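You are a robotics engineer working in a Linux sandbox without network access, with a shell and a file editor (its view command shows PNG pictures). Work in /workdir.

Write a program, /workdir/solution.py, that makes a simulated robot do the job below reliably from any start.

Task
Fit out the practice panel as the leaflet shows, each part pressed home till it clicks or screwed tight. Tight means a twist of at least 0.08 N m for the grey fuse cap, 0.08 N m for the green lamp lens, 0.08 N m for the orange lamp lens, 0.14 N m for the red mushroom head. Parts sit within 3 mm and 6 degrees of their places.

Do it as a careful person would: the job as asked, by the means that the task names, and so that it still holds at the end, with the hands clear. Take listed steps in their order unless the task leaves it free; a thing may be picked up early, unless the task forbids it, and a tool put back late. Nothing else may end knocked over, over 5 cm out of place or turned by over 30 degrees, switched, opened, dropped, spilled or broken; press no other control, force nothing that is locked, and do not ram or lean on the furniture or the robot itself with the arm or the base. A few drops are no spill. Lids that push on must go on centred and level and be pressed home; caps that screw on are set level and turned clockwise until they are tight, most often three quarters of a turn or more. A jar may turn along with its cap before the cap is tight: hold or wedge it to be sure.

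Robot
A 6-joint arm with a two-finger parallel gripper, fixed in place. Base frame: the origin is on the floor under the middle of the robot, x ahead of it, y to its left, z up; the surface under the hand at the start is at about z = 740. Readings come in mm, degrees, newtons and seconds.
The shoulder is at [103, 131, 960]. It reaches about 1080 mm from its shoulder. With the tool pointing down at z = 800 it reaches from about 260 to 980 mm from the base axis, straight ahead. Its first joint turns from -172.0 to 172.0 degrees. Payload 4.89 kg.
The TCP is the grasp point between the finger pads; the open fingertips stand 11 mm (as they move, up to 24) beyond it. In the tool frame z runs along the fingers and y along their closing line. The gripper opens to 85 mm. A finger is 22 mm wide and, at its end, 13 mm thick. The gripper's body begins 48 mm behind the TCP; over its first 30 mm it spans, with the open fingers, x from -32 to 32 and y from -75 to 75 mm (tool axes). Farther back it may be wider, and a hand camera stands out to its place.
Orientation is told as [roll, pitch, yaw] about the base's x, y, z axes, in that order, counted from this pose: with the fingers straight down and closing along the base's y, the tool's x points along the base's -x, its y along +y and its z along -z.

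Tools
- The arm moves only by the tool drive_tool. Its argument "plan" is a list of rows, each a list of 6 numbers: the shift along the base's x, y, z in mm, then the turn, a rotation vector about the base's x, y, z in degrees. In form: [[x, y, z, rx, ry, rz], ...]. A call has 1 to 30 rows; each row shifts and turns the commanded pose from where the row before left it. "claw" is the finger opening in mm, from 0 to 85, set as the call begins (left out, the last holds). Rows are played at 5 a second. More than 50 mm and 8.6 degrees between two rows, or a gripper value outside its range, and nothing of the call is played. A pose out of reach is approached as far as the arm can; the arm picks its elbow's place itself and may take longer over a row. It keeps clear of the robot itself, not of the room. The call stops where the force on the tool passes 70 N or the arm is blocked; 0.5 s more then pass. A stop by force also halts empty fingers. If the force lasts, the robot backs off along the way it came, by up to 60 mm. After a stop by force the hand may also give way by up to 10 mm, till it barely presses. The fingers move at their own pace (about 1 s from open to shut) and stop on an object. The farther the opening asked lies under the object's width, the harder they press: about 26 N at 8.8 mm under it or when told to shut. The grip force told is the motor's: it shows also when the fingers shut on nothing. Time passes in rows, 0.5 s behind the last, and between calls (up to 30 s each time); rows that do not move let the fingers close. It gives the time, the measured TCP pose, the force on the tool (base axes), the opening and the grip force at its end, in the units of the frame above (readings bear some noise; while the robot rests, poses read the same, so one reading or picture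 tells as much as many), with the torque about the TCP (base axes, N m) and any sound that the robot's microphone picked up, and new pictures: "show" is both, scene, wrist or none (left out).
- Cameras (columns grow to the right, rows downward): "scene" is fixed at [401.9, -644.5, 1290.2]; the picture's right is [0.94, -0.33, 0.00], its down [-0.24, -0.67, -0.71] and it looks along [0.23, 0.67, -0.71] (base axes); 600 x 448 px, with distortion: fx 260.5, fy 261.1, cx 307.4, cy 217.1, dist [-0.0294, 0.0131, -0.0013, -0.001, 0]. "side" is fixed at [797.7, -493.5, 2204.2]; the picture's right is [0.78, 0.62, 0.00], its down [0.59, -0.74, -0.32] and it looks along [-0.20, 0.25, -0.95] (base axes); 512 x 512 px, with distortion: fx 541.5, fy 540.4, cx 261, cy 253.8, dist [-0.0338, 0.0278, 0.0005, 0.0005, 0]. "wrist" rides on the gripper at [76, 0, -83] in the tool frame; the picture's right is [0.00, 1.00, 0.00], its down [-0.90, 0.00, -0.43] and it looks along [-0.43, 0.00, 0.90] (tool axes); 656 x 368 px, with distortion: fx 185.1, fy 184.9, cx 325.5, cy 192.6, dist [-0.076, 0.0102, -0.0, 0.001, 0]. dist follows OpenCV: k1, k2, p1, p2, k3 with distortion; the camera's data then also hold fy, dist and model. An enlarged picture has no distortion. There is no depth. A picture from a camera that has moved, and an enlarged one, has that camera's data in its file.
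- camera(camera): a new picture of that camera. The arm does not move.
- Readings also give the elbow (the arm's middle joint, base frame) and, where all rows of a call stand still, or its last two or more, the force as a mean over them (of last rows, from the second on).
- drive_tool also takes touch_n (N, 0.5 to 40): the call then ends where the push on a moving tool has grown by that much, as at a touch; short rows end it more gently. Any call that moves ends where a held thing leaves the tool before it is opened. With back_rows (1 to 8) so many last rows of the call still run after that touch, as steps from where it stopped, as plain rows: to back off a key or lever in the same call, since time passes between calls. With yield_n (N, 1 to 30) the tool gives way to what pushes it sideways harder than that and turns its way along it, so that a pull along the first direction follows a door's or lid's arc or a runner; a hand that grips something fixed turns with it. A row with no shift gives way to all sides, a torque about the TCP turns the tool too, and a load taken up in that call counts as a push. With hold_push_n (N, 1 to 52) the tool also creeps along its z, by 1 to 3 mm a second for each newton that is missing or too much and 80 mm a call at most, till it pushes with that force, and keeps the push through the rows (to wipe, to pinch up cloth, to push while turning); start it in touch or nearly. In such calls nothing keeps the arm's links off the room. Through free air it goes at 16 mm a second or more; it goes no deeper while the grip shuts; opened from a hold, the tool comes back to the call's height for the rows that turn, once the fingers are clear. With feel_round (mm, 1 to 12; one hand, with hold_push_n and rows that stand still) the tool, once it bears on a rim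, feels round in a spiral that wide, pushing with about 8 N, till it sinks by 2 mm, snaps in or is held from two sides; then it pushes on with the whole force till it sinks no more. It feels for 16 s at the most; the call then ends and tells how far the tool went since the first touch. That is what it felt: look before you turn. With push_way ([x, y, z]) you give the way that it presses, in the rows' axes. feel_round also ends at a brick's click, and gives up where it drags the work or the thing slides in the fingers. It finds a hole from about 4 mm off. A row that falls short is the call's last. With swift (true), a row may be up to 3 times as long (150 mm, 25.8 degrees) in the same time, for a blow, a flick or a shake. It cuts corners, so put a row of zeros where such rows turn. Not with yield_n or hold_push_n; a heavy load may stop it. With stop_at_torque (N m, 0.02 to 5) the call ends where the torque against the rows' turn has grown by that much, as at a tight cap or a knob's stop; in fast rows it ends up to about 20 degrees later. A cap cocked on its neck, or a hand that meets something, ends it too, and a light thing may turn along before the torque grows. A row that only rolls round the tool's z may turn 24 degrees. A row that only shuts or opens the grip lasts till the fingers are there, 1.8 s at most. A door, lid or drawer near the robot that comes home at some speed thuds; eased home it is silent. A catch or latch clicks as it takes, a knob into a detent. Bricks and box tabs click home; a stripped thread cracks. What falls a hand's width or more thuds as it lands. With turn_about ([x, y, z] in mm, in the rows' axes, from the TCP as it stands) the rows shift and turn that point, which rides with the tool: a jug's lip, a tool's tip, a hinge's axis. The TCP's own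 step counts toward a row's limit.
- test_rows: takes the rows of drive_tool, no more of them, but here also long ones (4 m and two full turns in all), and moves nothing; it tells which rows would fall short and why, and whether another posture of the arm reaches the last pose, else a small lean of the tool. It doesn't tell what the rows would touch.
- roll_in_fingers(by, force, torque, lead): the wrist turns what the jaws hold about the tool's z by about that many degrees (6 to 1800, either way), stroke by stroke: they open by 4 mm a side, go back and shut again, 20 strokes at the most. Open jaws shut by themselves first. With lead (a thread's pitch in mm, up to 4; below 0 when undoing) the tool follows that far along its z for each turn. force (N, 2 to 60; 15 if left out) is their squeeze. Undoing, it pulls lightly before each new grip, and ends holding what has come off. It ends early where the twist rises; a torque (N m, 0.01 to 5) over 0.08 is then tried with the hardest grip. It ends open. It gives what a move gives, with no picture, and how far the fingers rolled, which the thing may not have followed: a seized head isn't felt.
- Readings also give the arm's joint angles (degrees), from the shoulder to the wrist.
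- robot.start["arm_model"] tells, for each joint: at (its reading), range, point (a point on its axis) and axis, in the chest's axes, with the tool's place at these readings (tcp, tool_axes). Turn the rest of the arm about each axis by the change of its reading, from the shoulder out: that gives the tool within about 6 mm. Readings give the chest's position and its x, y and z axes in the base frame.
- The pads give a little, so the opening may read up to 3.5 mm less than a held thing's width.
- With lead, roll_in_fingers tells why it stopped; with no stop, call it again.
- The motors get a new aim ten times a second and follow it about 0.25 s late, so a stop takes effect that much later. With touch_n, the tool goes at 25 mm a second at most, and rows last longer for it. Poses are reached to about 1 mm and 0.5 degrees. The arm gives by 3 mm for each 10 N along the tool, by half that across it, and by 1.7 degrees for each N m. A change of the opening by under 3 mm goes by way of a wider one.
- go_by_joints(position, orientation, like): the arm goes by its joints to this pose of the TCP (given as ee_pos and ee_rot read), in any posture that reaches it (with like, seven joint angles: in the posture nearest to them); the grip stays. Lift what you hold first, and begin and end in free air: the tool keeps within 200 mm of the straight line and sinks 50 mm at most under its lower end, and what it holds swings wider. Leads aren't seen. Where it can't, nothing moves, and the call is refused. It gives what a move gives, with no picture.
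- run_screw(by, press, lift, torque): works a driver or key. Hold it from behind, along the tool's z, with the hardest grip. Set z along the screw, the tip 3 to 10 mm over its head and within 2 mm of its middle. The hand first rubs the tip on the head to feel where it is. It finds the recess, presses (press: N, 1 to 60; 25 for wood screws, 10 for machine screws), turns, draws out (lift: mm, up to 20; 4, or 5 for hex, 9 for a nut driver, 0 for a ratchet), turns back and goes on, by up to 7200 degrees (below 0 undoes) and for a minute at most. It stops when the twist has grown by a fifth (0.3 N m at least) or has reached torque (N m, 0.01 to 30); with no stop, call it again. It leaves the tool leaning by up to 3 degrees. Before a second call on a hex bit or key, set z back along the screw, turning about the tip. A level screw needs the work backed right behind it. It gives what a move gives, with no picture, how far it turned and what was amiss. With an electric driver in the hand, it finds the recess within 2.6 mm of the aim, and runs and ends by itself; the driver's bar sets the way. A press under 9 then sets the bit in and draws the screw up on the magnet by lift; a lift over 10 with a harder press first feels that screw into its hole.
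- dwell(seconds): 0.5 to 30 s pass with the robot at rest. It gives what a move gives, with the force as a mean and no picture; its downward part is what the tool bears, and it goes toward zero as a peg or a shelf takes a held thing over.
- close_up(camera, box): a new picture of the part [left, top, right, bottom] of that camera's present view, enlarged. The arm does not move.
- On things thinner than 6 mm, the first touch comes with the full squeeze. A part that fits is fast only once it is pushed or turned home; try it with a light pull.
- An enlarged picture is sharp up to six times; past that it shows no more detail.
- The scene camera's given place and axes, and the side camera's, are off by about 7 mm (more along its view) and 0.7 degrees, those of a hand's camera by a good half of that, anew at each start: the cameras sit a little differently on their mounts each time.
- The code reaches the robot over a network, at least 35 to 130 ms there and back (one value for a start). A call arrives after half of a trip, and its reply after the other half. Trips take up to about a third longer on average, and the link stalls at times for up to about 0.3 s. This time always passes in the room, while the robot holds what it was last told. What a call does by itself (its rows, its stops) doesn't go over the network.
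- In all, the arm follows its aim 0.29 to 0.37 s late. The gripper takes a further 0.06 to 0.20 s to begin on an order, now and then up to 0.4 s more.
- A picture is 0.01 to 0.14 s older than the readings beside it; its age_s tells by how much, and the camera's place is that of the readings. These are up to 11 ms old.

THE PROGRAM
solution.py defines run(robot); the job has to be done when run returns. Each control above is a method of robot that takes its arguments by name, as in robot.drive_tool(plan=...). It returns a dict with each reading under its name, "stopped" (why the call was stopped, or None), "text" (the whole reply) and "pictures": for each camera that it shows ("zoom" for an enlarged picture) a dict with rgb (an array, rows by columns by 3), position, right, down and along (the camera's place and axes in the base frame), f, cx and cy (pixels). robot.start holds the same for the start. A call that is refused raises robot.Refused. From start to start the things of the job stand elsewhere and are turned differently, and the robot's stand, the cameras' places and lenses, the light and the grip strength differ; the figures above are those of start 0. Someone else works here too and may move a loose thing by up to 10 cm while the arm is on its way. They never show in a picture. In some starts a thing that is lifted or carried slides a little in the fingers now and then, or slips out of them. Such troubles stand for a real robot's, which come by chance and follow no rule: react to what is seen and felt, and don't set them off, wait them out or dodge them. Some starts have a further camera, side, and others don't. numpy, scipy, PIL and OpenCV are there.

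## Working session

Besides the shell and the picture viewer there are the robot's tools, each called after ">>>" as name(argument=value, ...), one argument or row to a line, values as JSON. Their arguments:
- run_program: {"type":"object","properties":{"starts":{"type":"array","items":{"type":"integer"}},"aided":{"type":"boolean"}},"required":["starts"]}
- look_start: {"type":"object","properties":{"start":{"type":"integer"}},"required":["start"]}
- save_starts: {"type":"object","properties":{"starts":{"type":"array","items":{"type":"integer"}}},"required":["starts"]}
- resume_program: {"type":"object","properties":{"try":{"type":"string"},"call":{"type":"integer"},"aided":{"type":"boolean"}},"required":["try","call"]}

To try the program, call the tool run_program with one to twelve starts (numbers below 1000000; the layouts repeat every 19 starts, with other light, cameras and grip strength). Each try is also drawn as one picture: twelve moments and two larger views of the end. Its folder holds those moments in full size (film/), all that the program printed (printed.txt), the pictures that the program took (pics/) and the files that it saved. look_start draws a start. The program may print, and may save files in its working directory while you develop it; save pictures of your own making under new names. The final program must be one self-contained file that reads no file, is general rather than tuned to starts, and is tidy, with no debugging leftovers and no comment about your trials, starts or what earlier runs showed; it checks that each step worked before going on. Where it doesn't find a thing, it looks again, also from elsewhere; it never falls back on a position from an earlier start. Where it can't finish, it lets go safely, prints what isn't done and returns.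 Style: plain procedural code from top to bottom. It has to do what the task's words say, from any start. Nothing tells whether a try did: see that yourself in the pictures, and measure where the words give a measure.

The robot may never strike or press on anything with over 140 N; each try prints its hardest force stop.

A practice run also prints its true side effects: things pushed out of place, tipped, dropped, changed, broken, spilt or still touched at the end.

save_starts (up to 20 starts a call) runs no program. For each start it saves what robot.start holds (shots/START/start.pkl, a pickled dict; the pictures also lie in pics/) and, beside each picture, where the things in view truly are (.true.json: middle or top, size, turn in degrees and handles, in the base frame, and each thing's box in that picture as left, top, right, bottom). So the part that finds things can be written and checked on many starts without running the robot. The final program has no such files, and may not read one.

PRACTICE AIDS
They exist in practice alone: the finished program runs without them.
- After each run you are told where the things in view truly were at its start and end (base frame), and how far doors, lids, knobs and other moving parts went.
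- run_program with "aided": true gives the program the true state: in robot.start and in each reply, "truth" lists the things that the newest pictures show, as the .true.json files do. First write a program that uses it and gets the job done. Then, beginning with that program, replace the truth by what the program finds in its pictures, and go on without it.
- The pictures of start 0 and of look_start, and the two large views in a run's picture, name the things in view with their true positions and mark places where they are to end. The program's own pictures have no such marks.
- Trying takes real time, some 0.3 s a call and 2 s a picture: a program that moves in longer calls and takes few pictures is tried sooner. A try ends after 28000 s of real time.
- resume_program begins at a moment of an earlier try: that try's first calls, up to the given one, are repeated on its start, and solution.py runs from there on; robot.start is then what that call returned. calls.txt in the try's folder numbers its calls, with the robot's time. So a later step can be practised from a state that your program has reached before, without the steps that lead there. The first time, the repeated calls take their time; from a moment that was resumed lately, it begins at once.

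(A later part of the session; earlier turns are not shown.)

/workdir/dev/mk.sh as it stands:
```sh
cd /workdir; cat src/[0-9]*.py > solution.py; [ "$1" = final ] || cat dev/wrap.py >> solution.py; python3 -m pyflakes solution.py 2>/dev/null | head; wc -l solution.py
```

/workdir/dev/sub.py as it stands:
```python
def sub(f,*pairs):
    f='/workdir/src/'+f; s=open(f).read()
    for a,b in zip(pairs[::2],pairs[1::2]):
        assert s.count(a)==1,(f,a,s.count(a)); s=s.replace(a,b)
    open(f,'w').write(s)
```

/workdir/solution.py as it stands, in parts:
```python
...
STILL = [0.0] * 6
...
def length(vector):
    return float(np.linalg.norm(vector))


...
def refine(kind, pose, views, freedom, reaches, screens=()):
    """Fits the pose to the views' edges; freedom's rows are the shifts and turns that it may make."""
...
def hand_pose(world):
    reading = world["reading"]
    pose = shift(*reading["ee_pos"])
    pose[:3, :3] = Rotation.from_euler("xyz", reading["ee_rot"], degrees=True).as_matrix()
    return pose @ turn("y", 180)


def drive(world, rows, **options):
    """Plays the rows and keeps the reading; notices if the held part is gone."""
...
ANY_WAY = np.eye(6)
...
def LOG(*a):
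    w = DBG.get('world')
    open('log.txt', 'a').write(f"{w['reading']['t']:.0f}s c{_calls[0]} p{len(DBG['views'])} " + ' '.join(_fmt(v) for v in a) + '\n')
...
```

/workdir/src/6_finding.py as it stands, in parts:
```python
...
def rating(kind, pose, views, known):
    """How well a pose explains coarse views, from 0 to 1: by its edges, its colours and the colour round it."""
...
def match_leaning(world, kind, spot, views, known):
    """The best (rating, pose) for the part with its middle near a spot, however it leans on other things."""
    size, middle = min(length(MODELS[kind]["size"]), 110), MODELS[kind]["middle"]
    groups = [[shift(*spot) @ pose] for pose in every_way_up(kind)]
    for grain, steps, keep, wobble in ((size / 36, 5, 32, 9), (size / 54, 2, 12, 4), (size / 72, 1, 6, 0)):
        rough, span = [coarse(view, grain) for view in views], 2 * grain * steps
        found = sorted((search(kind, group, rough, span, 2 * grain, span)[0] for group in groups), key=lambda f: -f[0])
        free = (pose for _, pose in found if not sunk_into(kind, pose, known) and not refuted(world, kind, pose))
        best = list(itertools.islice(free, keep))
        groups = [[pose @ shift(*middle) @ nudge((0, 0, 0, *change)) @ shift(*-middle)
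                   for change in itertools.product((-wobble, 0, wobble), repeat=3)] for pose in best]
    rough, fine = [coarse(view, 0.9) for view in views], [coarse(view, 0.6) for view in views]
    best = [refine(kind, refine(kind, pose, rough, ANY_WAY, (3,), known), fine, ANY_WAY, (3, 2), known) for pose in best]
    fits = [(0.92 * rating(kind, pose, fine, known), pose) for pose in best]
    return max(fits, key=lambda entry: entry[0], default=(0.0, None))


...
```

```bash
cd /workdir; cat dev/wrap.py; cat src/4_arm.py; cat src/5_looking.py
```

```text
# ======== development wrapper
import pickle as _pk, time as _time, traceback as _tb
DBG = {'views': [], 'searches': []}
def _slim(o):
    if isinstance(o, dict): return {k: _slim(v) for k, v in o.items() if k not in ('robot', 'coarse', 'tones', 'maps', 'pictures') and not (k == 'rgb' and 'n' in o)}
    if isinstance(o, (list, tuple)): return [_slim(v) for v in o]
    return o
def _fmt(a):
    if isinstance(a, (float, np.floating)): return f'{a:.2f}'
    if isinstance(a, (np.ndarray, list, tuple)): return '[' + ' '.join(_fmt(v) for v in a) + ']'
    return str(a)
def LOG(*a):
    w = DBG.get('world')
    open('log.txt', 'a').write(f"{w['reading']['t']:.0f}s c{_calls[0]} p{len(DBG['views'])} " + ' '.join(_fmt(v) for v in a) + '\n')
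_print = print
def print(*a): LOG('PRINT', *a); _print(*a)
_calls = [0]
def _around(f):
    name = f.__name__[1:]; inner = globals()[name]
    globals()[name] = lambda *a, **k: f(inner, *a, **k)
@_around
def _call(f, w, n, **k):
    DBG['world'] = w; _calls[0] += 1; r = f(w, n, **k)
    if r.get('stopped') or r.get('heard'): LOG('  !', n, str(r.get('stopped'))[:110], r.get('heard'), r.get('ee_pos'), r.get('force'), r.get('gripper_width'))
    if 'hold_push_n' in k:
        h = w['held']; hp = hand_pose({'reading': r})
        LOG('push', {a: b for a, b in k.items() if a != 'plan'}, (hp @ h['grip'] if h else hp)[:3, 3], r['force'])
    if n == 'roll_in_fingers': LOG('roll', k['by'], r['fingers rolled'], r['ee_pos'])
    if k.get('claw') == 0: LOG('shut', r['gripper_width'], r['finger_force'], r['force'])
    return r
@_around
def _photograph(f, w, *a):
    v = f(w, *a); v['n'] = len(DBG['views']); DBG['views'].append(dict(_slim(v), held=w['held'] and (w['held']['thing']['kind'], w['held']['grip']))); return v
@_around
def _calibrate(f, w, v):
    m = w['mount']; q = f(w, v); LOG('cal', q, difference(np.eye(4), w['panel']['pose']), difference(np.eye(4), inverse(m) @ w['mount'])); return q
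@_around
def _find_parts(f, w, views, wanted, *a):
    DBG['searches'].append(dict(views=_slim(views), things=[dict(t) for t in w['things']])); t = _time.process_time()
    f(w, views, wanted, *a)
    if 'first' in DBG: LOG('search', len(views), [(t['kind'], None if t['pose'] is None else (middle_of(t), t['pose'][2, :3])) for t in wanted], _time.process_time() - t)
    else: DBG['first'] = [dict(t) for t in w['things']]; LOG('missing', [t['kind'] for t in wanted if t['pose'] is None])
@_around
def _measure(f, w, t, views, fr):
    q, p = f(w, t, views, fr)
    if len(views) == 1 or q < 0.4 or fr is ANY_WAY: LOG('measure', len(views), t['kind'], q, difference(t['pose'], p))
    return q, p
@_around
def _pick_up(f, w, t, g):
    LOG('shift' if 'rest' in g else 'grasp', t['kind'], middle_of(t), t['pose'][2, :3], g['span'], g['width'], g['opening'], angle_between((t['pose'] @ g['tool'])[:3, 2], -UP)); f(w, t, g)
@_around
def _best_fit(f, kind, gs, view, fr, sc):
    q, p = f(kind, gs, view, fr, sc); DBG.setdefault('fits', []).append((q, difference(gs[0], p))); return q, p
@_around
def _check_grip(f, w):
    g = w['held']['grip']; r = f(w); LOG('grip', r, [x[0] for x in DBG['fits'][-2:]], difference(g, w['held']['grip'])[[0, 2, 4]]); return r
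@_around
def _sits_right(f, *a):
    r = f(*a); LOG('seated', r, *DBG['fits'][-1]); return r
@_around
def _release(f, w, pose, o):
    LOG('release', pose[:3, 3], ((hand_pose(w) @ w['held']['grip']) - pose)[:3, 3], w['latched']); f(w, pose, o)
@_around
def _run(f, robot):
    t = _time.time(), _time.process_time()
    try: f(robot)
    except Exception: LOG(_tb.format_exc()); _print(_tb.format_exc()[-400:])
    _pk.dump(_slim(DBG), open('dbg.pkl', 'wb'))
    _print('real', round(_time.time() - t[0]), 'cpu', round(_time.process_time() - t[1]), 'pics', len(DBG['views']))
@_around
def _follow(f, w, poses, **k):
    r = f(w, poses, **k)
    if len(poses) > 3 and not r and length(difference(hand_pose(w), poses[-1])) > 5: LOG('short', len(poses), difference(hand_pose(w), poses[-1]), w['reading']['joint angles'])
    if r and 'touch_n' in k and poses: LOG('touch', difference(hand_pose(w), poses[-1]))
    return r
# ---------------------------------------------------------------- the arm and the room round it

UPPER_ARM, FOREARM, SIDESTEP, WRIST, HAND = 425.0, 392.0, 134.0, 100.0, 242.0
ROLL_LIMIT = 168.0
STEP_BACK = 45


def wrist_axes(world, position, pointing):
    """The wrist's centre, the arm plane's outward and sideways axes, and the fifth joint's axis."""
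    centre = position - HAND * pointing
    x, y, _ = centre - world["shoulder"]
    waist = math.atan2(y, x) - math.asin(SIDESTEP / max(math.hypot(x, y), SIDESTEP))
    outward, sideways = turn("z", math.degrees(waist))[:3, :2].T
    return centre, outward, sideways, unit(np.cross(pointing, sideways) + 1e-9)


def roll_of(world, pose):
    """The last joint's angle at this pose of the tool."""
    axis = wrist_axes(world, pose[:3, 3], pose[:3, 2])[3]
    return math.degrees(math.atan2(-pose[:3, 0] @ np.cross(pose[:3, 2], axis), -pose[:3, 0] @ axis))


def rolled_pose(world, position, pointing, roll):
    return frame(position, -wrist_axes(world, position, pointing)[3], pointing) @ turn("z", roll)


def links(world, pose):
    """Whether the arm can take this pose of the tool, and points along its wrist and forearm there."""
    centre, outward, sideways, axis = wrist_axes(world, pose[:3, 3], pose[:3, 2])
    joint = centre - WRIST * axis - SIDESTEP * sideways
    out, up = (joint - world["shoulder"]) @ outward, joint[2] - world["shoulder"][2]
    span = math.hypot(out, up)
    in_reach = 230 < span < UPPER_ARM + FOREARM - 5 and out > 110 and abs(pose[:3, 2] @ sideways) < 0.93
    cosine = (span ** 2 + UPPER_ARM ** 2 - FOREARM ** 2) / (2 * span * UPPER_ARM)
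    rise = math.atan2(up, out) + math.acos(min(cosine, 1))
    elbow = world["shoulder"] + UPPER_ARM * (math.cos(rise) * outward + math.sin(rise) * UP)
    points = [centre, centre + 60 * pose[:3, 2], centre - WRIST * axis, joint, (3 * joint + elbow) / 4]
    return in_reach, np.array(points)


def reachable(world, pose):
    return links(world, pose)[0] and abs(roll_of(world, pose)) < ROLL_LIMIT


def fingertip(width):
    """How far the fingertips stand beyond the TCP at this opening."""
    return 11 + (math.sqrt(57.15 ** 2 - (width / 2 - 5) ** 2) - 43.1) * 13 / 14


def hand_boxes(opening, gap=0.0):
    """Boxes (lowest x, y, z, highest x, y, z) round one half of the hand, its fingers anywhere from gap to opening."""
    tip = fingertip(max(gap, 10.0))
    return np.array([(-11, gap / 2, -40, 11, opening / 2 + 15, tip),
                     (-15, gap / 2, -50, 15, opening / 2 + 33, tip - 35),
                     (-20, gap / 2, -50, 20, opening / 2 + 15, tip - 38),
                     (-20, 0, -90, 20, 75, tip - 58),
                     (-40, 0, -190, 40, 45, -48),
                     (38, 0, -110, 100, 26, -60)], float)


def placed_things(world, without=None):
    return [thing for thing in world["things"] if thing is not without and thing["pose"] is not None]


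def obstacles(world, without=None):
    """Points all over everything that stands on the bench."""
    things = placed_things(world, without)
    return np.vstack([np.zeros((1, 3))] + [apply(thing["pose"], MODELS[thing["kind"]]["skin"]) for thing in things])


def height_over_bench(world, pose, boxes):
    """How high each of the hand's boxes is above the bench."""
    middles, halves = (boxes[:, :3] + boxes[:, 3:]) / 2, (boxes[:, 3:] - boxes[:, :3]) / 2
    slope = np.array([pose[2, 0], -abs(pose[2, 1]), pose[2, 2]])
    return pose[2, 3] + middles @ slope - halves @ abs(slope) - world["bench"]


def clearance(world, pose, boxes, points):
    """The least distance, up to 30 mm, from the hand and arm to the points."""
    arm = links(world, pose)[1]
    tall = points[points[:, 2] > arm[:, 2].min() - 90]
    room = min(np.linalg.norm(tall[:, None] - arm, axis=2).min(initial=90), arm[:, 2].min() - world["bench"]) - 60
    local = (points[((points - pose[:3, 3]) ** 2).sum(1) < 230 ** 2] - pose[:3, 3]) @ pose[:3, :3]
    local[:, 1] = abs(local[:, 1])
    local = local[((local > boxes[:, :3].min(0) - 30) & (local < boxes[:, 3:].max(0) + 30)).all(1)][:, None]
    outside = np.maximum(boxes[:, :3] - local, local - boxes[:, 3:])
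    distances = np.linalg.norm(outside.clip(0), axis=2) + np.minimum(outside.max(2), 0)
    return min(room, distances.min(initial=30))


def can_back_off(world, pose, ways, boxes, points):
    """Whether the hand can draw back from the pose in each of these ways."""
    poses = [shift(*way * STEP_BACK) @ pose for way in ways]
    return all(reachable(world, drawn) and clearance(world, drawn, boxes, points) > 1 for drawn in poses)


def free_air(world, pose, boxes, points):
    """The room from the hand to the known things, and to a part that might stand anywhere on the bench."""
    return np.array([clearance(world, pose, boxes, points), height_over_bench(world, pose, boxes).min() - 48])


def call(world, control, **arguments):
    """Calls one of the robot's controls, and notes whether the last sound was a catch taking or letting go."""
    try:
        reply = getattr(world["robot"], control)(**arguments)
    except world["robot"].Refused as refusal:
        raise RuntimeError(f"{control} was refused: {refusal}") from refusal
    for sound in re.findall("snap|click|pop", str(reply.get("heard"))):
        world["latched"] = sound != "pop"
    return reply


def hand_pose(world):
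    reading = world["reading"]
    pose = shift(*reading["ee_pos"])
    pose[:3, :3] = Rotation.from_euler("xyz", reading["ee_rot"], degrees=True).as_matrix()
    return pose @ turn("y", 180)


def drive(world, rows, **options):
    """Plays the rows and keeps the reading; notices if the held part is gone."""
    before, held = hand_pose(world)[:3, 3], world["held"]
    world["opening"] = options.get("claw", world["opening"])
    world["reading"] = call(world, "drive_tool", plan=np.asarray(rows, float).tolist(), **options)
    if held and world["reading"]["gripper_width"] < held["width"] - 6:
        held["thing"].update(pose=None, last_seen=(before + hand_pose(world)[:3, 3]) / 2)
        world["held"] = None
        raise RuntimeError("it slipped out of the fingers")
    return world["reading"]


def follow(world, poses, **options):
    """Drives through the poses and comes to rest; tells why it stopped short, if it did."""
    rows = [difference(a, b) for a, b in zip([hand_pose(world)] + poses, poses)] + [STILL] * 2
    for part in np.array_split(np.array(rows), math.ceil(len(rows) / 30)):
        if drive(world, part, **options)["stopped"]:
            break
    return world["reading"]["stopped"]


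def glide(world, goal, step=40.0, **options):
    """Moves straight to a pose nearby."""
    start = hand_pose(world)
    change = difference(start, goal)
    count = max(1, math.ceil(length(change[:3]) / step), math.ceil(length(change[3:]) / 8))
    return follow(world, [moved(start, change * (i + 1) / count) for i in range(count)], **options)


def settle(world, goal):
    """Works off what the arm's friction has left of the way to the pose."""
    for _ in range(3):
        change = difference(hand_pose(world), goal)
        if length(change[:3]) > 0.3 or length(change[3:]) > 0.3:
            glide(world, goal)


def stretch(world, start, end):
    """Poses a row apart on the straight way between two, turning so that the last joint stays in its range."""
    rolls = roll_of(world, start), roll_of(world, end)
    change = difference(start, end)
    count = max(1, math.ceil(length(change[:3]) / 45), math.ceil(length(change[3:]) / 8))
    while True:
        poses = []
        for share in (np.arange(count) + 1) / count:
            mixed = start + share * (end - start)
            poses.append(rolled_pose(world, mixed[:3, 3], unit(mixed[:3, 2]), np.interp(share, (0, 1), rolls)))
        worst = max(length(difference(a, b)[3:]) for a, b in zip([start] + poses, poses))
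        if worst < 8.3 or count > 150:
            return poses
        count = math.ceil(count * worst / 8)


def raised(world, pose, z, inward):
    """The pose at another height, drawn toward the robot by so much, and further if its reach needs that."""
    toward = unit((world["shoulder"] - pose[:3, 3]) * (1, 1, 0))
    for amount in range(inward, inward + 300, 20):
        result = rolled_pose(world, np.r_[pose[:2, 3], z] + amount * toward, pose[:3, 2], roll_of(world, pose))
        if links(world, result)[0]:
            return result
    return shift(z=z - pose[2, 3]) @ pose


def laden_boxes(kind, grip, width):
    """The hand's boxes with one more round the part that it holds."""
    corners = apply(grip, MODELS[kind]["corners"])
    corners[:, 1] = abs(corners[:, 1])
    return np.vstack([hand_boxes(width), np.r_[corners.min(0) * (1, 0, 1), corners.max(0)]])


def moving_boxes(world):
    held = world["held"]
    return laden_boxes(held["thing"]["kind"], held["grip"], held["width"]) if held else hand_boxes(world["opening"])


def stand_off(world, pose, way, boxes, points):
    """The pose drawn back this way till the hand is in free air, as far as the arm and the room allow."""
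    result = shift(*way * STEP_BACK) @ pose
    room = clearance(world, result, boxes, points) - 1
    for distance in range(STEP_BACK, 160, 15):
        drawn = shift(*way * distance) @ pose
        if not reachable(world, drawn) or clearance(world, drawn, boxes, points) < min(room, 8):
            break
        result = drawn
        if free_air(world, drawn, boxes, points).min() >= 22:
            break
    return result


def plan_route(world, goal):
    """Poses that lead to the goal clear of everything, going no higher than is needed; None if there are none."""
    start, boxes, points = hand_pose(world), moving_boxes(world), obstacles(world)
    ends = start, goal
    rooms = np.array([free_air(world, end, boxes, points) for end in ends])
    leeway = np.array([0 if links(world, end)[0] else 100 for end in ends])

    def passable(pose, wanted):
        gaps = np.array([length((pose - end)[:3, 3]) for end in ends])
        needed = np.minimum((rooms - 1 + gaps[:, None] / 8).min(0), wanted)
        in_reach = links(world, pose)[0] or (gaps < leeway).any()
        return in_reach and (free_air(world, pose, boxes, points) >= needed).all()

    level = max(start[2, 3], goal[2, 3])
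    detours = [[]] + [[raised(world, end, level + lift, inward) for end in ends]
                      for inward in (0, 80, -80, 200) for lift in (0, 30, 60, 100, 160, 240)]
    for wanted, detour in itertools.product((22.0, 10.0, 3.0), detours):
        legs = [(a, b) for a, b in zip([start] + detour, detour + [goal]) if length(difference(a, b)) > 0.01]
        poses = [pose for a, b in legs for pose in stretch(world, a, b)]
        if all(passable(moved(a, difference(a, b) * share), wanted)
               for a, b in zip([start] + poses, poses) for share in (0.5, 1)):
            return poses
    return None


def travel(world, goal, **options):
    """Goes to the pose through free air."""
    world["opening"] = max(world["opening"], options.get("claw", 0))
    route = plan_route(world, goal)
    if route is None:
        raise RuntimeError("no clear way for the hand")
    stopped = follow(world, route, **options)
    if not stopped and 8 < length(difference(hand_pose(world), goal)) < 30:
        stopped = glide(world, goal)
    if stopped:
        raise RuntimeError(f"the hand was stopped on its way: {stopped}")
    if length(difference(hand_pose(world), goal)) > 8:
        raise RuntimeError("the hand fell short of its goal")


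# ---------------------------------------------------------------- looking

LEVEL = np.eye(6)[[0, 1, 5]]
UPRIGHT = np.eye(6)[[0, 1, 2, 5]]
ANY_WAY = np.eye(6)


def photograph(world, points, width):
    """An enlarged wrist picture that takes in the points and is at least this wide at their distance."""
    lens, hand = world["lens"], hand_pose(world)
    seen = apply(inverse(hand @ world["mount"]), np.atleast_2d(points))
    flat, distance = seen[:, :2] / np.maximum(seen[:, 2:], 20), seen[:, 2].mean()
    shape = np.array([1, 0.56])
    half = shape * max(width / 2.2 / distance, *(0.6 * np.ptp(flat, axis=0) / shape))
    corners = (flat.min(0) + flat.max(0)) / 2 + np.array([-half, half])
    radii = np.minimum((corners ** 2).sum(1, keepdims=True), 3)
    corners *= 1 + lens["dist"][0] * radii + lens["dist"][1] * radii ** 2
    box = (corners * lens["f"] + (lens["cx"], lens["cy"])).clip(0, lens["rgb"].shape[1::-1]).ravel()
    picture = call(world, "close_up", camera="wrist", box=box.round(1).tolist())["pictures"]["zoom"]
    return {"rgb": picture["rgb"], "hand": hand, "pose": hand @ world["mount"], "f": picture["f"],
            "centre": np.array([picture["cx"], picture["cy"]]), "grain": distance / picture["f"], "coarse": {}}


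def close_look(world, kind, pose):
    return photograph(world, apply(pose, MODELS[kind]["corners"]), 120)


def side_of(heading, slant):
    """The unit vector that leans from straight up toward this heading."""
    return (turn("z", heading) @ turn("y", slant))[:3, 2]


def heading_of(vector):
    return math.degrees(math.atan2(vector[1], vector[0]))


def viewpoint(world, point, side, distance, facing=None):
    """A pose of the hand that shows the point from about this side, the picture's width across the facing if it can."""
    boxes, points = moving_boxes(world), obstacles(world)
    inward = side_of(heading_of(world["shoulder"] - point), 50)
    wanted = hand_pose(world)[:3, 0] if facing is None else facing
    for blend, farther, spin in itertools.product((0, 0.25, 0.5, 0.75, 1), (0, 50, 120), (0, 180, 45, -45, 90, -90)):
        way = unit(side + blend * (inward - side))
        eye = frame(point + way * (distance + farther), wanted, -way) @ turn("z", spin)
        pose = eye @ shift(*-world["mount"][:3, 3])
        if reachable(world, pose) and free_air(world, pose, boxes, points).min() > 25:
            return pose
    return None


def look(world, point, side, distance, width, facing=None):
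    """A list with a picture of the point from about this side; it is empty if no such view can be had."""
    pose = viewpoint(world, point, side, distance, facing)
    if pose is None:
        return []
    try:
        travel(world, pose)
    except RuntimeError as trouble:
        print(f"A view is left out: {trouble}")
        return []
    return [photograph(world, point, width)]


def add_thing(world, kind, pose):
    world["things"].append({"kind": kind, "pose": pose, "last_seen": None, "searches": 2, "fitted": False})
    return world["things"][-1]


def find_panel(world, height):
    """Looks down from this height, swinging round till the panel shows by its yellow disc; None if it doesn't."""
    first = heading_of(hand_pose(world)[:3, 3] - world["shoulder"])
    for swing in (0, 35, -35, 70, -70):
        heading = turn("z", np.clip(first + swing, -100, 100))
        pose = shift(*world["shoulder"][:2], world["bench"] + height) @ heading @ shift(x=480) @ turn("y", 172)
        travel(world, pose, claw=85)
        view = coarse(photograph(world, apply(pose, (55, 0, height)), 1300), 2)
        found = [(0, None)]
        for middle in patches(view, "yellow", 25):
            disc = shift(*point_at(view, middle, world["bench"] + 30))
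            poses = [disc @ turn("z", yaw) @ shift(65, 145, -30) for yaw in range(0, 360, 3)]
            found += search("panel", poses, [view], 16, 4)
        score, panel = max(found, key=lambda entry: entry[0])
        if score > 0.5:
            return refine("panel", panel, [view], UPRIGHT, (3, 2))
    return None


def panel_in_view(panel, view):
    """Where the panel seems to be in this one view."""
    rough = coarse(view, 1.6)
    levels = [shift(z=z) @ panel for z in range(-16, 17, 8)]
    guesses = [panel] + [pose for _, pose in search("panel", levels, [rough], 18, 2)]
    pose = max((refine("panel", guess, [rough], ANY_WAY, (4, 2)) for guess in guesses),
               key=lambda guess: fit_quality("panel", guess, [rough]))
    pose = refine("panel", pose, [coarse(view, 0.8)], ANY_WAY, (3, 2))
    return refine("panel", pose, [coarse(view, 0.1)], ANY_WAY, (3,))


def calibration_views(world):
    """Pictures of the panel from many sides, with the hand turned in many ways."""
    panel = world["panel"]["pose"]
    yaw, views = heading_of(panel[:3, 0]), []
    for y, heading, slant, facing, distance in (
            (-90, 0, 0, 180, 260), (-90, -90, 32, 90, 210), (-70, 180, 35, 180, 210), (70, 0, 20, 180, 210),
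            (90, 180, 25, 270, 170), (90, 90, 32, 320, 210), (-60, 130, 10, 270, 170)):
        views += look(world, apply(panel, (-15, y, 40)), side_of(yaw + heading, slant), distance, 1.25 * distance,
                      side_of(yaw + facing, 90))
    return views


def calibrate(world, views):
    """Fits the panel's pose and the camera's place on the hand to the views; gives how well each then agrees."""
    panel = world["panel"]
    panel["pose"] = frame(panel["pose"][:3, 3], panel["pose"][:3, 0], UP)
    seeming = [panel_in_view(panel["pose"], view) for view in views]
    sharp = [coarse(view, 0.1) for view in views]
    traces = [trace("panel", pose, view, 2) for pose, view in zip(seeming, sharp)
              if fit_quality("panel", pose, [view])[0] > 0.5]
    for tolerance in (10, 1, 0.4):
        def errors(change):
            pose, mount = moved(panel["pose"], change[:4] @ UPRIGHT), world["mount"] @ nudge(change[4:])
            return np.concatenate([misses(t, pose, t["view"]["hand"] @ mount) for t in traces] + [0.1 * change])

        change = least_squares(errors, np.zeros(10), loss="cauchy", f_scale=tolerance).x
        panel["pose"], world["mount"] = moved(panel["pose"], change[:4] @ UPRIGHT), world["mount"] @ nudge(change[4:])
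    world["bench"] = panel["pose"][2, 3]
    for view in views:
        view.update(pose=view["hand"] @ world["mount"], coarse={})
    return fit_quality("panel", panel["pose"], [coarse(view, 0.1) for view in views])


def survey_views(world, slant):
    """Pictures of the whole bench, each stretch of it from the left and from the right."""
    panel = world["panel"]["pose"]
    yaw, views = heading_of(panel[:3, 0]), []
    for row, x in enumerate((-100, 115, 330)):
        stops = [(y, side) for y in (-430, -10, 410) for side in (-1, 1)]
        for y, side in stops[::-1] if row % 2 else stops:
            heading = yaw + side * (105 + 12 * row)
            views += look(world, apply(panel, (x, y, 10)), side_of(heading, slant), 430, 560, -panel[:3, 0])
    return views
```

```bash
cd /workdir; awk 'length>120{print FILENAME": "FNR": "length}' src/*.py
cat > dev/dropper4.py <<'EOF'

# ======== drop on the way (practice only)
_rng = np.random.default_rng()
_WORD = {'relay': 'relay', 'duct cover': 'duct', 'fuse': 'white fuse', 'fuse cap': 'cap', 'mushroom head': 'mush'}
_count = [0]
@_around
def _follow(f, w, poses, **k):
    held = w['held']
    if not held or held['thing'].get('dropped') or len(poses) < 4 or k or _count[0] >= 3 or length((poses[-1] - hand_pose(w))[:2, 3]) < 100:
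        return f(w, poses, **k)
    thing = held['thing']; kind = thing['kind']
    thing['dropped'] = True
    if _rng.random() > (0.3 if 'module' in kind or kind == 'relay' else 0.5 if kind == 'duct cover' else 0.12):
        return f(w, poses, **k)
    _count[0] += 1
    n = int(len(poses) * _rng.uniform(0.35, 0.95))
    f(w, poses[:max(n, 1)])
    w['robot'].drive_tool(plan=[[0] * 6] * 4, claw=min(85, held['width'] + 20))
    T = w['robot'].camera(camera='scene').get('truth', []) + w['robot'].camera(camera='wrist').get('truth', [])
    last = hand_pose(w)[:3, 3]
    c = sorted([t for t in T if _WORD.get(kind, kind.replace('lens', 'lamp')) in t['name']], key=lambda t: length((t['centre'] - last)[:2]))[:1]
    LOG('DROP', kind, last, [(t['centre'], t['tilt'], t['yaw']) for t in c])
    drive(w, [STILL] * 7, claw=0)
EOF
python3 - <<'EOF'
import sys; sys.path.insert(0,'dev')
from sub import sub
sub('6_finding.py', """    best = [refine(kind, refine(kind, pose, rough, ANY_WAY, (3,), known), fine, ANY_WAY, (3, 2), known) for pose in best]
    fits = [(0.92 * rating(kind, pose, fine, known), pose) for pose in best]
""", """    poses = [refine(kind, pose, rough, ANY_WAY, (3,), known) for pose in best]
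    poses = [refine(kind, pose, fine, ANY_WAY, (3, 2), known) for pose in poses]
    fits = [(0.92 * rating(kind, pose, fine, known), pose) for pose in poses]
""")
EOF
sh dev/mk.sh; cat dev/dropper4.py >> solution.py; python3 -m pyflakes solution.py; df -h /workdir | tail -1; ls runs | tail -3
```

```text
src/6_finding.py: 163: 121
1834 solution.py
/dev/vda        252G  2.1G   80G   3% /
025_start15
025_start3
025_start8
python3.13: No module named pyflakes
```

>>> run_program(
  starts=[1,5,9,12,14,17],
  aided=true,
)

```text
start 1: the program ran to its end; ended at 2079 s after 740 calls; force stops 0; side effects: none; picture: runs/026_start1/film.png
truly, at the start (base frame, mm): white fuse middle [422.0, -155.0, 759.0], turned -21.0 degrees; white fuse middle [706.0, -119.0, 759.0], turned 96.0 degrees; black power module middle [573.0, 282.0, 769.0], turned 149.0 degrees; white processor module middle [747.0, 3.0, 769.0], turned 124.0 degrees; blue input module middle [461.0, 236.0, 772.0], turned 77.0 degrees; red output module middle [704.0, 330.0, 772.0], turned 14.0 degrees; green terminal block middle [709.0, -230.0, 752.0], turned -66.0 degrees; orange terminal block middle [476.0, -497.0, 752.0], turned -148.0 degrees; clear relay middle [908.0, -363.0, 760.0], turned 19.0 degrees; clear relay middle [633.0, -258.0, 760.0], turned 95.0 degrees; clear relay middle [810.0, -225.0, 760.0], turned 106.0 degrees; grey fuse cap middle [773.0, -89.0, 754.0], turned 115.0 degrees; grey fuse cap middle [550.0, -306.0, 754.0], turned 139.0 degrees; green lamp lens middle [421.0, -290.0, 751.0], turned 5.0 degrees; orange lamp lens middle [481.0, -286.0, 751.0], turned -39.0 degrees; red mushroom head middle [500.0, -417.0, 754.0], turned -134.0 degrees
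truly, at the end (base frame, mm): white fuse middle [498.0, 140.0, 789.0], turned 10.0 degrees; black power module middle [578.0, 145.0, 799.0], turned -90.0 degrees; white processor module middle [578.0, 95.0, 799.0], turned -90.0 degrees; blue input module middle [578.0, 45.0, 802.0], turned -90.0 degrees; red output module middle [578.0, -5.0, 802.0], turned -90.0 degrees; green terminal block middle [570.0, 45.0, 838.0], turned 90.0 degrees; orange terminal block middle [570.0, -5.0, 838.0], turned -90.0 degrees; clear relay middle [583.0, -120.0, 806.0], turned -90.0 degrees; clear relay middle [584.0, -170.0, 806.0], turned 90.0 degrees; clear relay middle [583.0, -70.0, 806.0], turned 90.0 degrees; grey fuse cap middle [498.0, 140.0, 799.0], turned -140.0 degrees; grey fuse cap middle [498.0, 75.0, 799.0], turned -90.0 degrees; green lamp lens middle [498.0, -5.0, 790.0], turned 121.0 degrees; orange lamp lens middle [498.0, -75.0, 790.0], turned 66.0 degrees; red mushroom head middle [498.0, -165.0, 804.0], turned -26.0 degrees; grey duct lid middle [646.0, -105.0, 795.0], turned -90.0 degrees
power module: it slipped out of the fingers
green terminal block: it slipped out of the fingers
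green terminal block: the hand can't get hold of it
green terminal block: the hand can't get hold of it
green terminal block: it isn't where it was seen
green terminal block: it isn't where it was seen
green terminal block: the hand can't get hold of it
green terminal block: it isn't where it was seen
green terminal block: it isn't where it was seen
relay: it slipped out of the fingers
All parts are fitted.
real 3005 cpu 545 pics 183

start 5: the program ran to its end; ended at 1805 s after 627 calls; force stops 0; side effects: none; picture: runs/026_start5/film.png
truly, at the start (base frame, mm): white fuse middle [516.0, -173.0, 759.0], turned -95.0 degrees; white fuse middle [810.0, -94.0, 759.0], turned 146.0 degrees; black power module middle [756.0, 478.0, 769.0], turned -141.0 degrees; white processor module middle [749.0, 304.0, 769.0], turned -115.0 degrees; blue input module middle [908.0, 428.0, 772.0], turned -111.0 degrees; red output module middle [570.0, 409.0, 772.0], turned 119.0 degrees; green terminal block middle [889.0, -330.0, 752.0], turned 140.0 degrees; orange terminal block middle [728.0, 8.0, 752.0], turned 97.0 degrees; clear relay middle [807.0, -239.0, 760.0], turned 175.0 degrees; clear relay middle [583.0, -174.0, 760.0], turned -35.0 degrees; clear relay middle [520.0, -268.0, 760.0], turned 13.0 degrees; grey fuse cap middle [791.0, 20.0, 754.0], turned 166.0 degrees; grey fuse cap middle [474.0, -62.0, 754.0], turned -91.0 degrees; green lamp lens middle [505.0, -217.0, 751.0], turned 16.0 degrees; orange lamp lens middle [817.0, -365.0, 751.0], turned 155.0 degrees; red mushroom head middle [584.0, -285.0, 754.0], turned 82.0 degrees
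truly, at the end (base frame, mm): white fuse middle [548.0, 240.0, 789.0], turned -20.0 degrees; white fuse middle [548.0, 175.0, 789.0], turned 161.0 degrees; black power module middle [628.0, 245.0, 799.0], turned -90.0 degrees; white processor module middle [628.0, 195.0, 799.0], turned -90.0 degrees; blue input module middle [628.0, 145.0, 802.0], turned -90.0 degrees; red output module middle [628.0, 95.0, 802.0], turned -90.0 degrees; green terminal block middle [620.0, 145.0, 838.0], turned 90.0 degrees; orange terminal block middle [620.0, 95.0, 838.0], turned -90.0 degrees; clear relay middle [633.0, -70.0, 806.0], turned 90.0 degrees; clear relay middle [633.0, 30.0, 806.0], turned -90.0 degrees; clear relay middle [633.0, -20.0, 806.0], turned 90.0 degrees; grey fuse cap middle [548.0, 175.0, 799.0], turned -86.0 degrees; grey fuse cap middle [548.0, 240.0, 799.0], turned 16.0 degrees; green lamp lens middle [548.0, 95.0, 790.0], turned 119.0 degrees; orange lamp lens middle [548.0, 25.0, 790.0], turned -107.0 degrees; red mushroom head middle [548.0, -65.0, 804.0], turned -169.0 degrees
processor module: it slipped out of the fingers
processor module: the hand can't get hold of it
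processor module: the hand can't get hold of it
processor module: it lies otherwise than it seemed to
processor module: it isn't where it was seen
output module: it slipped out of the fingers
relay: it slipped out of the fingers
All parts are fitted.
real 2487 cpu 390 pics 124

start 9: the program ran to its end; ended at 1753 s after 617 calls; force stops 0; side effects: none; picture: runs/026_start9/film.png
truly, at the start (base frame, mm): white fuse middle [879.0, -225.0, 759.0], turned -80.0 degrees; white fuse middle [609.0, -233.0, 759.0], turned -110.0 degrees; black power module middle [873.0, 328.0, 769.0], turned -19.0 degrees; white processor module middle [846.0, 236.0, 769.0], turned -149.0 degrees; blue input module middle [691.0, 408.0, 772.0], turned 146.0 degrees; red output module middle [591.0, 247.0, 772.0], turned -167.0 degrees; green terminal block middle [553.0, -159.0, 752.0], turned 101.0 degrees; orange terminal block middle [656.0, -374.0, 752.0], turned 169.0 degrees; clear relay middle [614.0, -282.0, 760.0], turned 169.0 degrees; clear relay middle [917.0, -95.0, 760.0], turned 112.0 degrees; clear relay middle [1063.0, -367.0, 760.0], turned 12.0 degrees; grey fuse cap middle [954.0, -317.0, 754.0], turned 137.0 degrees; grey fuse cap middle [868.0, -480.0, 754.0], turned 113.0 degrees; green lamp lens middle [558.0, -25.0, 751.0], turned 180.0 degrees; orange lamp lens middle [660.0, -528.0, 751.0], turned -88.0 degrees; red mushroom head middle [781.0, -559.0, 754.0], turned -167.0 degrees
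truly, at the end (base frame, mm): white fuse middle [648.0, 75.0, 789.0], turned -51.0 degrees; white fuse middle [648.0, 140.0, 789.0], turned -25.0 degrees; black power module middle [728.0, 145.0, 799.0], turned -90.0 degrees; white processor module middle [728.0, 95.0, 799.0], turned -90.0 degrees; blue input module middle [728.0, 45.0, 802.0], turned -90.0 degrees; red output module middle [728.0, -5.0, 802.0], turned -90.0 degrees; green terminal block middle [720.0, 45.0, 838.0], turned 90.0 degrees; orange terminal block middle [720.0, -5.0, 838.0], turned 90.0 degrees; clear relay middle [733.0, -120.0, 806.0], turned 90.0 degrees; clear relay middle [733.0, -70.0, 806.0], turned 90.0 degrees; clear relay middle [733.0, -170.0, 806.0], turned -90.0 degrees; grey fuse cap middle [648.0, 140.0, 799.0], turned -128.0 degrees; grey fuse cap middle [648.0, 75.0, 799.0], turned -81.0 degrees; green lamp lens middle [648.0, -5.0, 790.0], turned -113.0 degrees; orange lamp lens middle [648.0, -75.0, 790.0], turned 24.0 degrees; red mushroom head middle [648.0, -165.0, 804.0], turned -65.0 degrees
power module: it slipped out of the fingers
output module: it slipped out of the fingers
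relay: it slipped out of the fingers
relay: it lies otherwise than it seemed to
duct cover: it isn't home
All parts are fitted.
real 2364 cpu 308 pics 109

start 12: the program ran to its end; ended at 4352 s after 1395 calls; force stops 0; side effects: none; picture: runs/026_start12/film.png
truly, at the start (base frame, mm): white fuse middle [655.0, 126.0, 759.0], turned 108.0 degrees; white fuse middle [493.0, -107.0, 759.0], turned 110.0 degrees; black power module middle [402.0, 518.0, 769.0], turned -9.0 degrees; white processor module middle [394.0, 622.0, 769.0], turned 169.0 degrees; blue input module middle [534.0, 586.0, 772.0], turned -175.0 degrees; red output module middle [367.0, 251.0, 772.0], turned 165.0 degrees; green terminal block middle [673.0, 206.0, 752.0], turned 33.0 degrees; orange terminal block middle [719.0, -162.0, 752.0], turned -69.0 degrees; clear relay middle [695.0, -8.0, 760.0], turned 46.0 degrees; clear relay middle [690.0, -310.0, 760.0], turned -110.0 degrees; clear relay middle [665.0, 53.0, 760.0], turned 112.0 degrees; grey fuse cap middle [396.0, -182.0, 754.0], turned 92.0 degrees; grey fuse cap middle [772.0, -185.0, 754.0], turned 81.0 degrees; green lamp lens middle [484.0, -219.0, 751.0], turned 56.0 degrees; orange lamp lens middle [363.0, 47.0, 751.0], turned -157.0 degrees; red mushroom head middle [441.0, -95.0, 754.0], turned 158.0 degrees
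truly, at the end (base frame, mm): white fuse middle [448.0, 340.0, 789.0], turned 138.0 degrees; white fuse middle [452.0, 256.0, 789.0], turned 160.0 degrees; black power module middle [528.0, 345.0, 799.0], turned -90.0 degrees; white processor module middle [464.0, 306.0, 798.0], turned -94.0 degrees; blue input module middle [528.0, 245.0, 802.0], turned -90.0 degrees; red output module middle [528.0, 195.0, 802.0], turned -90.0 degrees; green terminal block middle [520.0, 245.0, 838.0], turned 90.0 degrees; orange terminal block middle [520.0, 195.0, 838.0], turned 90.0 degrees; clear relay middle [697.0, -102.0, 750.0], turned -92.0 degrees; clear relay middle [690.0, -310.0, 760.0], turned -110.0 degrees; clear relay middle [533.0, 130.0, 806.0], turned 89.0 degrees; grey fuse cap middle [396.0, -182.0, 754.0], turned 92.0 degrees; grey fuse cap middle [448.0, 340.0, 799.0], turned -144.0 degrees; green lamp lens middle [448.0, 195.0, 790.0], turned 156.0 degrees; orange lamp lens middle [448.0, 125.0, 790.0], turned -61.0 degrees; red mushroom head middle [448.0, 35.0, 804.0], turned -102.0 degrees
power module: it slipped out of the fingers
processor module: it slipped out of the fingers
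processor module: it is nowhere to be seen
input module: it slipped out of the fingers
relay: the fingers didn't close on it as they should
relay: the hand can't get hold of it
relay: the hand can't get hold of it
relay: the hand can't get hold of it
relay: the hand can't get hold of it
relay: the hand can't get hold of it
relay: the hand can't get hold of it
relay: it isn't where it was seen
relay: the hand can't get hold of it
relay: it isn't where it was seen
relay: it isn't where it was seen
relay: the hand can't get hold of it
relay: it isn't where it was seen
relay: it isn't where it was seen
relay: it isn't where it was seen
relay: the hand can't get hold of it
relay: the hand can't get hold of it
relay: it isn't where it was seen
relay: the fingers didn't close on it as they should
relay: the hand can't get hold of it
relay: it isn't where it was seen
relay: the hand can't get hold of it
relay: it isn't where it was seen
fuse: it won't go into its seat
fuse: it won't go into its seat
fuse: it won't go into its seat
fuse: it isn't in its seat
fuse: it is nowhere to be seen
Not done: processor module, relay, relay, fuse, fuse cap
real 6204 cpu 1619 pics 506

start 14: the program ran to its end; ended at 2156 s after 769 calls; force stops 0; side effects: cp processor on the floor; picture: runs/026_start14/film.png
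truly, at the start (base frame, mm): white fuse middle [497.0, -152.0, 759.0], turned 128.0 degrees; white fuse middle [553.0, -194.0, 759.0], turned 110.0 degrees; black power module middle [485.0, 373.0, 769.0], turned -170.0 degrees; white processor module middle [569.0, 507.0, 769.0], turned -101.0 degrees; blue input module middle [797.0, 310.0, 772.0], turned -31.0 degrees; red output module middle [553.0, 584.0, 772.0], turned 36.0 degrees; green terminal block middle [538.0, -333.0, 752.0], turned 42.0 degrees; orange terminal block middle [596.0, -238.0, 752.0], turned -81.0 degrees; clear relay middle [880.0, -294.0, 760.0], turned -111.0 degrees; clear relay middle [820.0, -48.0, 760.0], turned 80.0 degrees; clear relay middle [804.0, -176.0, 760.0], turned -146.0 degrees; grey fuse cap middle [739.0, -45.0, 754.0], turned -19.0 degrees; grey fuse cap middle [805.0, -416.0, 754.0], turned 32.0 degrees; green lamp lens middle [479.0, 82.0, 751.0], turned -89.0 degrees; orange lamp lens middle [466.0, -108.0, 751.0], turned 56.0 degrees; red mushroom head middle [586.0, -418.0, 754.0], turned -178.0 degrees
truly, at the end (base frame, mm): white fuse middle [548.0, 240.0, 789.0], turned -143.0 degrees; white fuse middle [548.0, 175.0, 789.0], turned -109.0 degrees; black power module middle [628.0, 245.0, 799.0], turned -90.0 degrees; white processor module middle [472.0, 707.0, 28.0], turned -136.0 degrees; blue input module middle [628.0, 145.0, 802.0], turned -90.0 degrees; red output module middle [628.0, 95.0, 802.0], turned -90.0 degrees; green terminal block middle [620.0, 145.0, 838.0], turned 90.0 degrees; orange terminal block middle [620.0, 95.0, 838.0], turned -90.0 degrees; clear relay middle [633.0, -70.0, 806.0], turned 90.0 degrees; clear relay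 middle [633.0, 30.0, 806.0], turned 90.0 degrees; clear relay middle [633.0, -20.0, 806.0], turned 90.0 degrees; grey fuse cap middle [548.0, 240.0, 799.0], turned 80.0 degrees; grey fuse cap middle [548.0, 175.0, 799.0], turned 169.0 degrees; green lamp lens middle [548.0, 95.0, 790.0], turned -20.0 degrees; orange lamp lens middle [548.0, 25.0, 790.0], turned 162.0 degrees; red mushroom head middle [548.0, -65.0, 804.0], turned -71.0 degrees
processor module: it isn't where it was seen
processor module: it slipped out of the fingers
processor module: it is nowhere to be seen
input module: it slipped out of the fingers
output module: it slipped out of the fingers
green terminal block: it slipped out of the fingers
relay: it slipped out of the fingers
Not done: processor module
real 2998 cpu 470 pics 182

start 17: the program ran to its end; ended at 1889 s after 669 calls; force stops 0; side effects: none; picture: runs/026_start17/film.png
truly, at the start (base frame, mm): white fuse middle [488.0, -255.0, 759.0], turned 126.0 degrees; white fuse middle [835.0, -367.0, 759.0], turned -94.0 degrees; black power module middle [569.0, 511.0, 769.0], turned 98.0 degrees; white processor module middle [719.0, 316.0, 769.0], turned -24.0 degrees; blue input module middle [565.0, 382.0, 772.0], turned -9.0 degrees; red output module middle [541.0, 307.0, 772.0], turned 93.0 degrees; green terminal block middle [532.0, -447.0, 752.0], turned -15.0 degrees; orange terminal block middle [764.0, 49.0, 752.0], turned -44.0 degrees; clear relay middle [763.0, -85.0, 760.0], turned -178.0 degrees; clear relay middle [613.0, -525.0, 760.0], turned -139.0 degrees; clear relay middle [564.0, -234.0, 760.0], turned -122.0 degrees; grey fuse cap middle [859.0, -309.0, 754.0], turned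 -112.0 degrees; grey fuse cap middle [787.0, -189.0, 754.0], turned 154.0 degrees; green lamp lens middle [488.0, -209.0, 751.0], turned 8.0 degrees; orange lamp lens middle [523.0, -330.0, 751.0], turned 68.0 degrees; red mushroom head middle [580.0, -368.0, 754.0], turned -83.0 degrees
truly, at the end (base frame, mm): white fuse middle [548.0, 189.0, 789.0], turned 172.0 degrees; white fuse middle [548.0, 124.0, 789.0], turned -64.0 degrees; black power module middle [628.0, 195.0, 799.0], turned -90.0 degrees; white processor module middle [628.0, 145.0, 799.0], turned -90.0 degrees; blue input module middle [628.0, 95.0, 802.0], turned -90.0 degrees; red output module middle [628.0, 45.0, 802.0], turned -90.0 degrees; green terminal block middle [620.0, 95.0, 838.0], turned -90.0 degrees; orange terminal block middle [620.0, 45.0, 838.0], turned -90.0 degrees; clear relay middle [633.0, -20.0, 806.0], turned 90.0 degrees; clear relay middle [633.0, -70.0, 806.0], turned -90.0 degrees; clear relay middle [633.0, -120.0, 806.0], turned 90.0 degrees; grey fuse cap middle [548.0, 125.0, 799.0], turned 6.0 degrees; grey fuse cap middle [548.0, 190.0, 799.0], turned -80.0 degrees; green lamp lens middle [548.0, 45.0, 790.0], turned 138.0 degrees; orange lamp lens middle [548.0, -25.0, 790.0], turned -178.0 degrees; red mushroom head middle [548.0, -115.0, 804.0], turned 18.0 degrees
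power module: it slipped out of the fingers
power module: it lies otherwise than it seemed to
power module: it lies otherwise than it seemed to
processor module: it slipped out of the fingers
relay: it slipped out of the fingers
relay: the hand can't get hold of it
relay: the hand can't get hold of it
relay: it isn't where it was seen
duct cover: it slipped out of the fingers
duct cover: the fingers met something on their way down
All parts are fitted.
real 2618 cpu 383 pics 137
```

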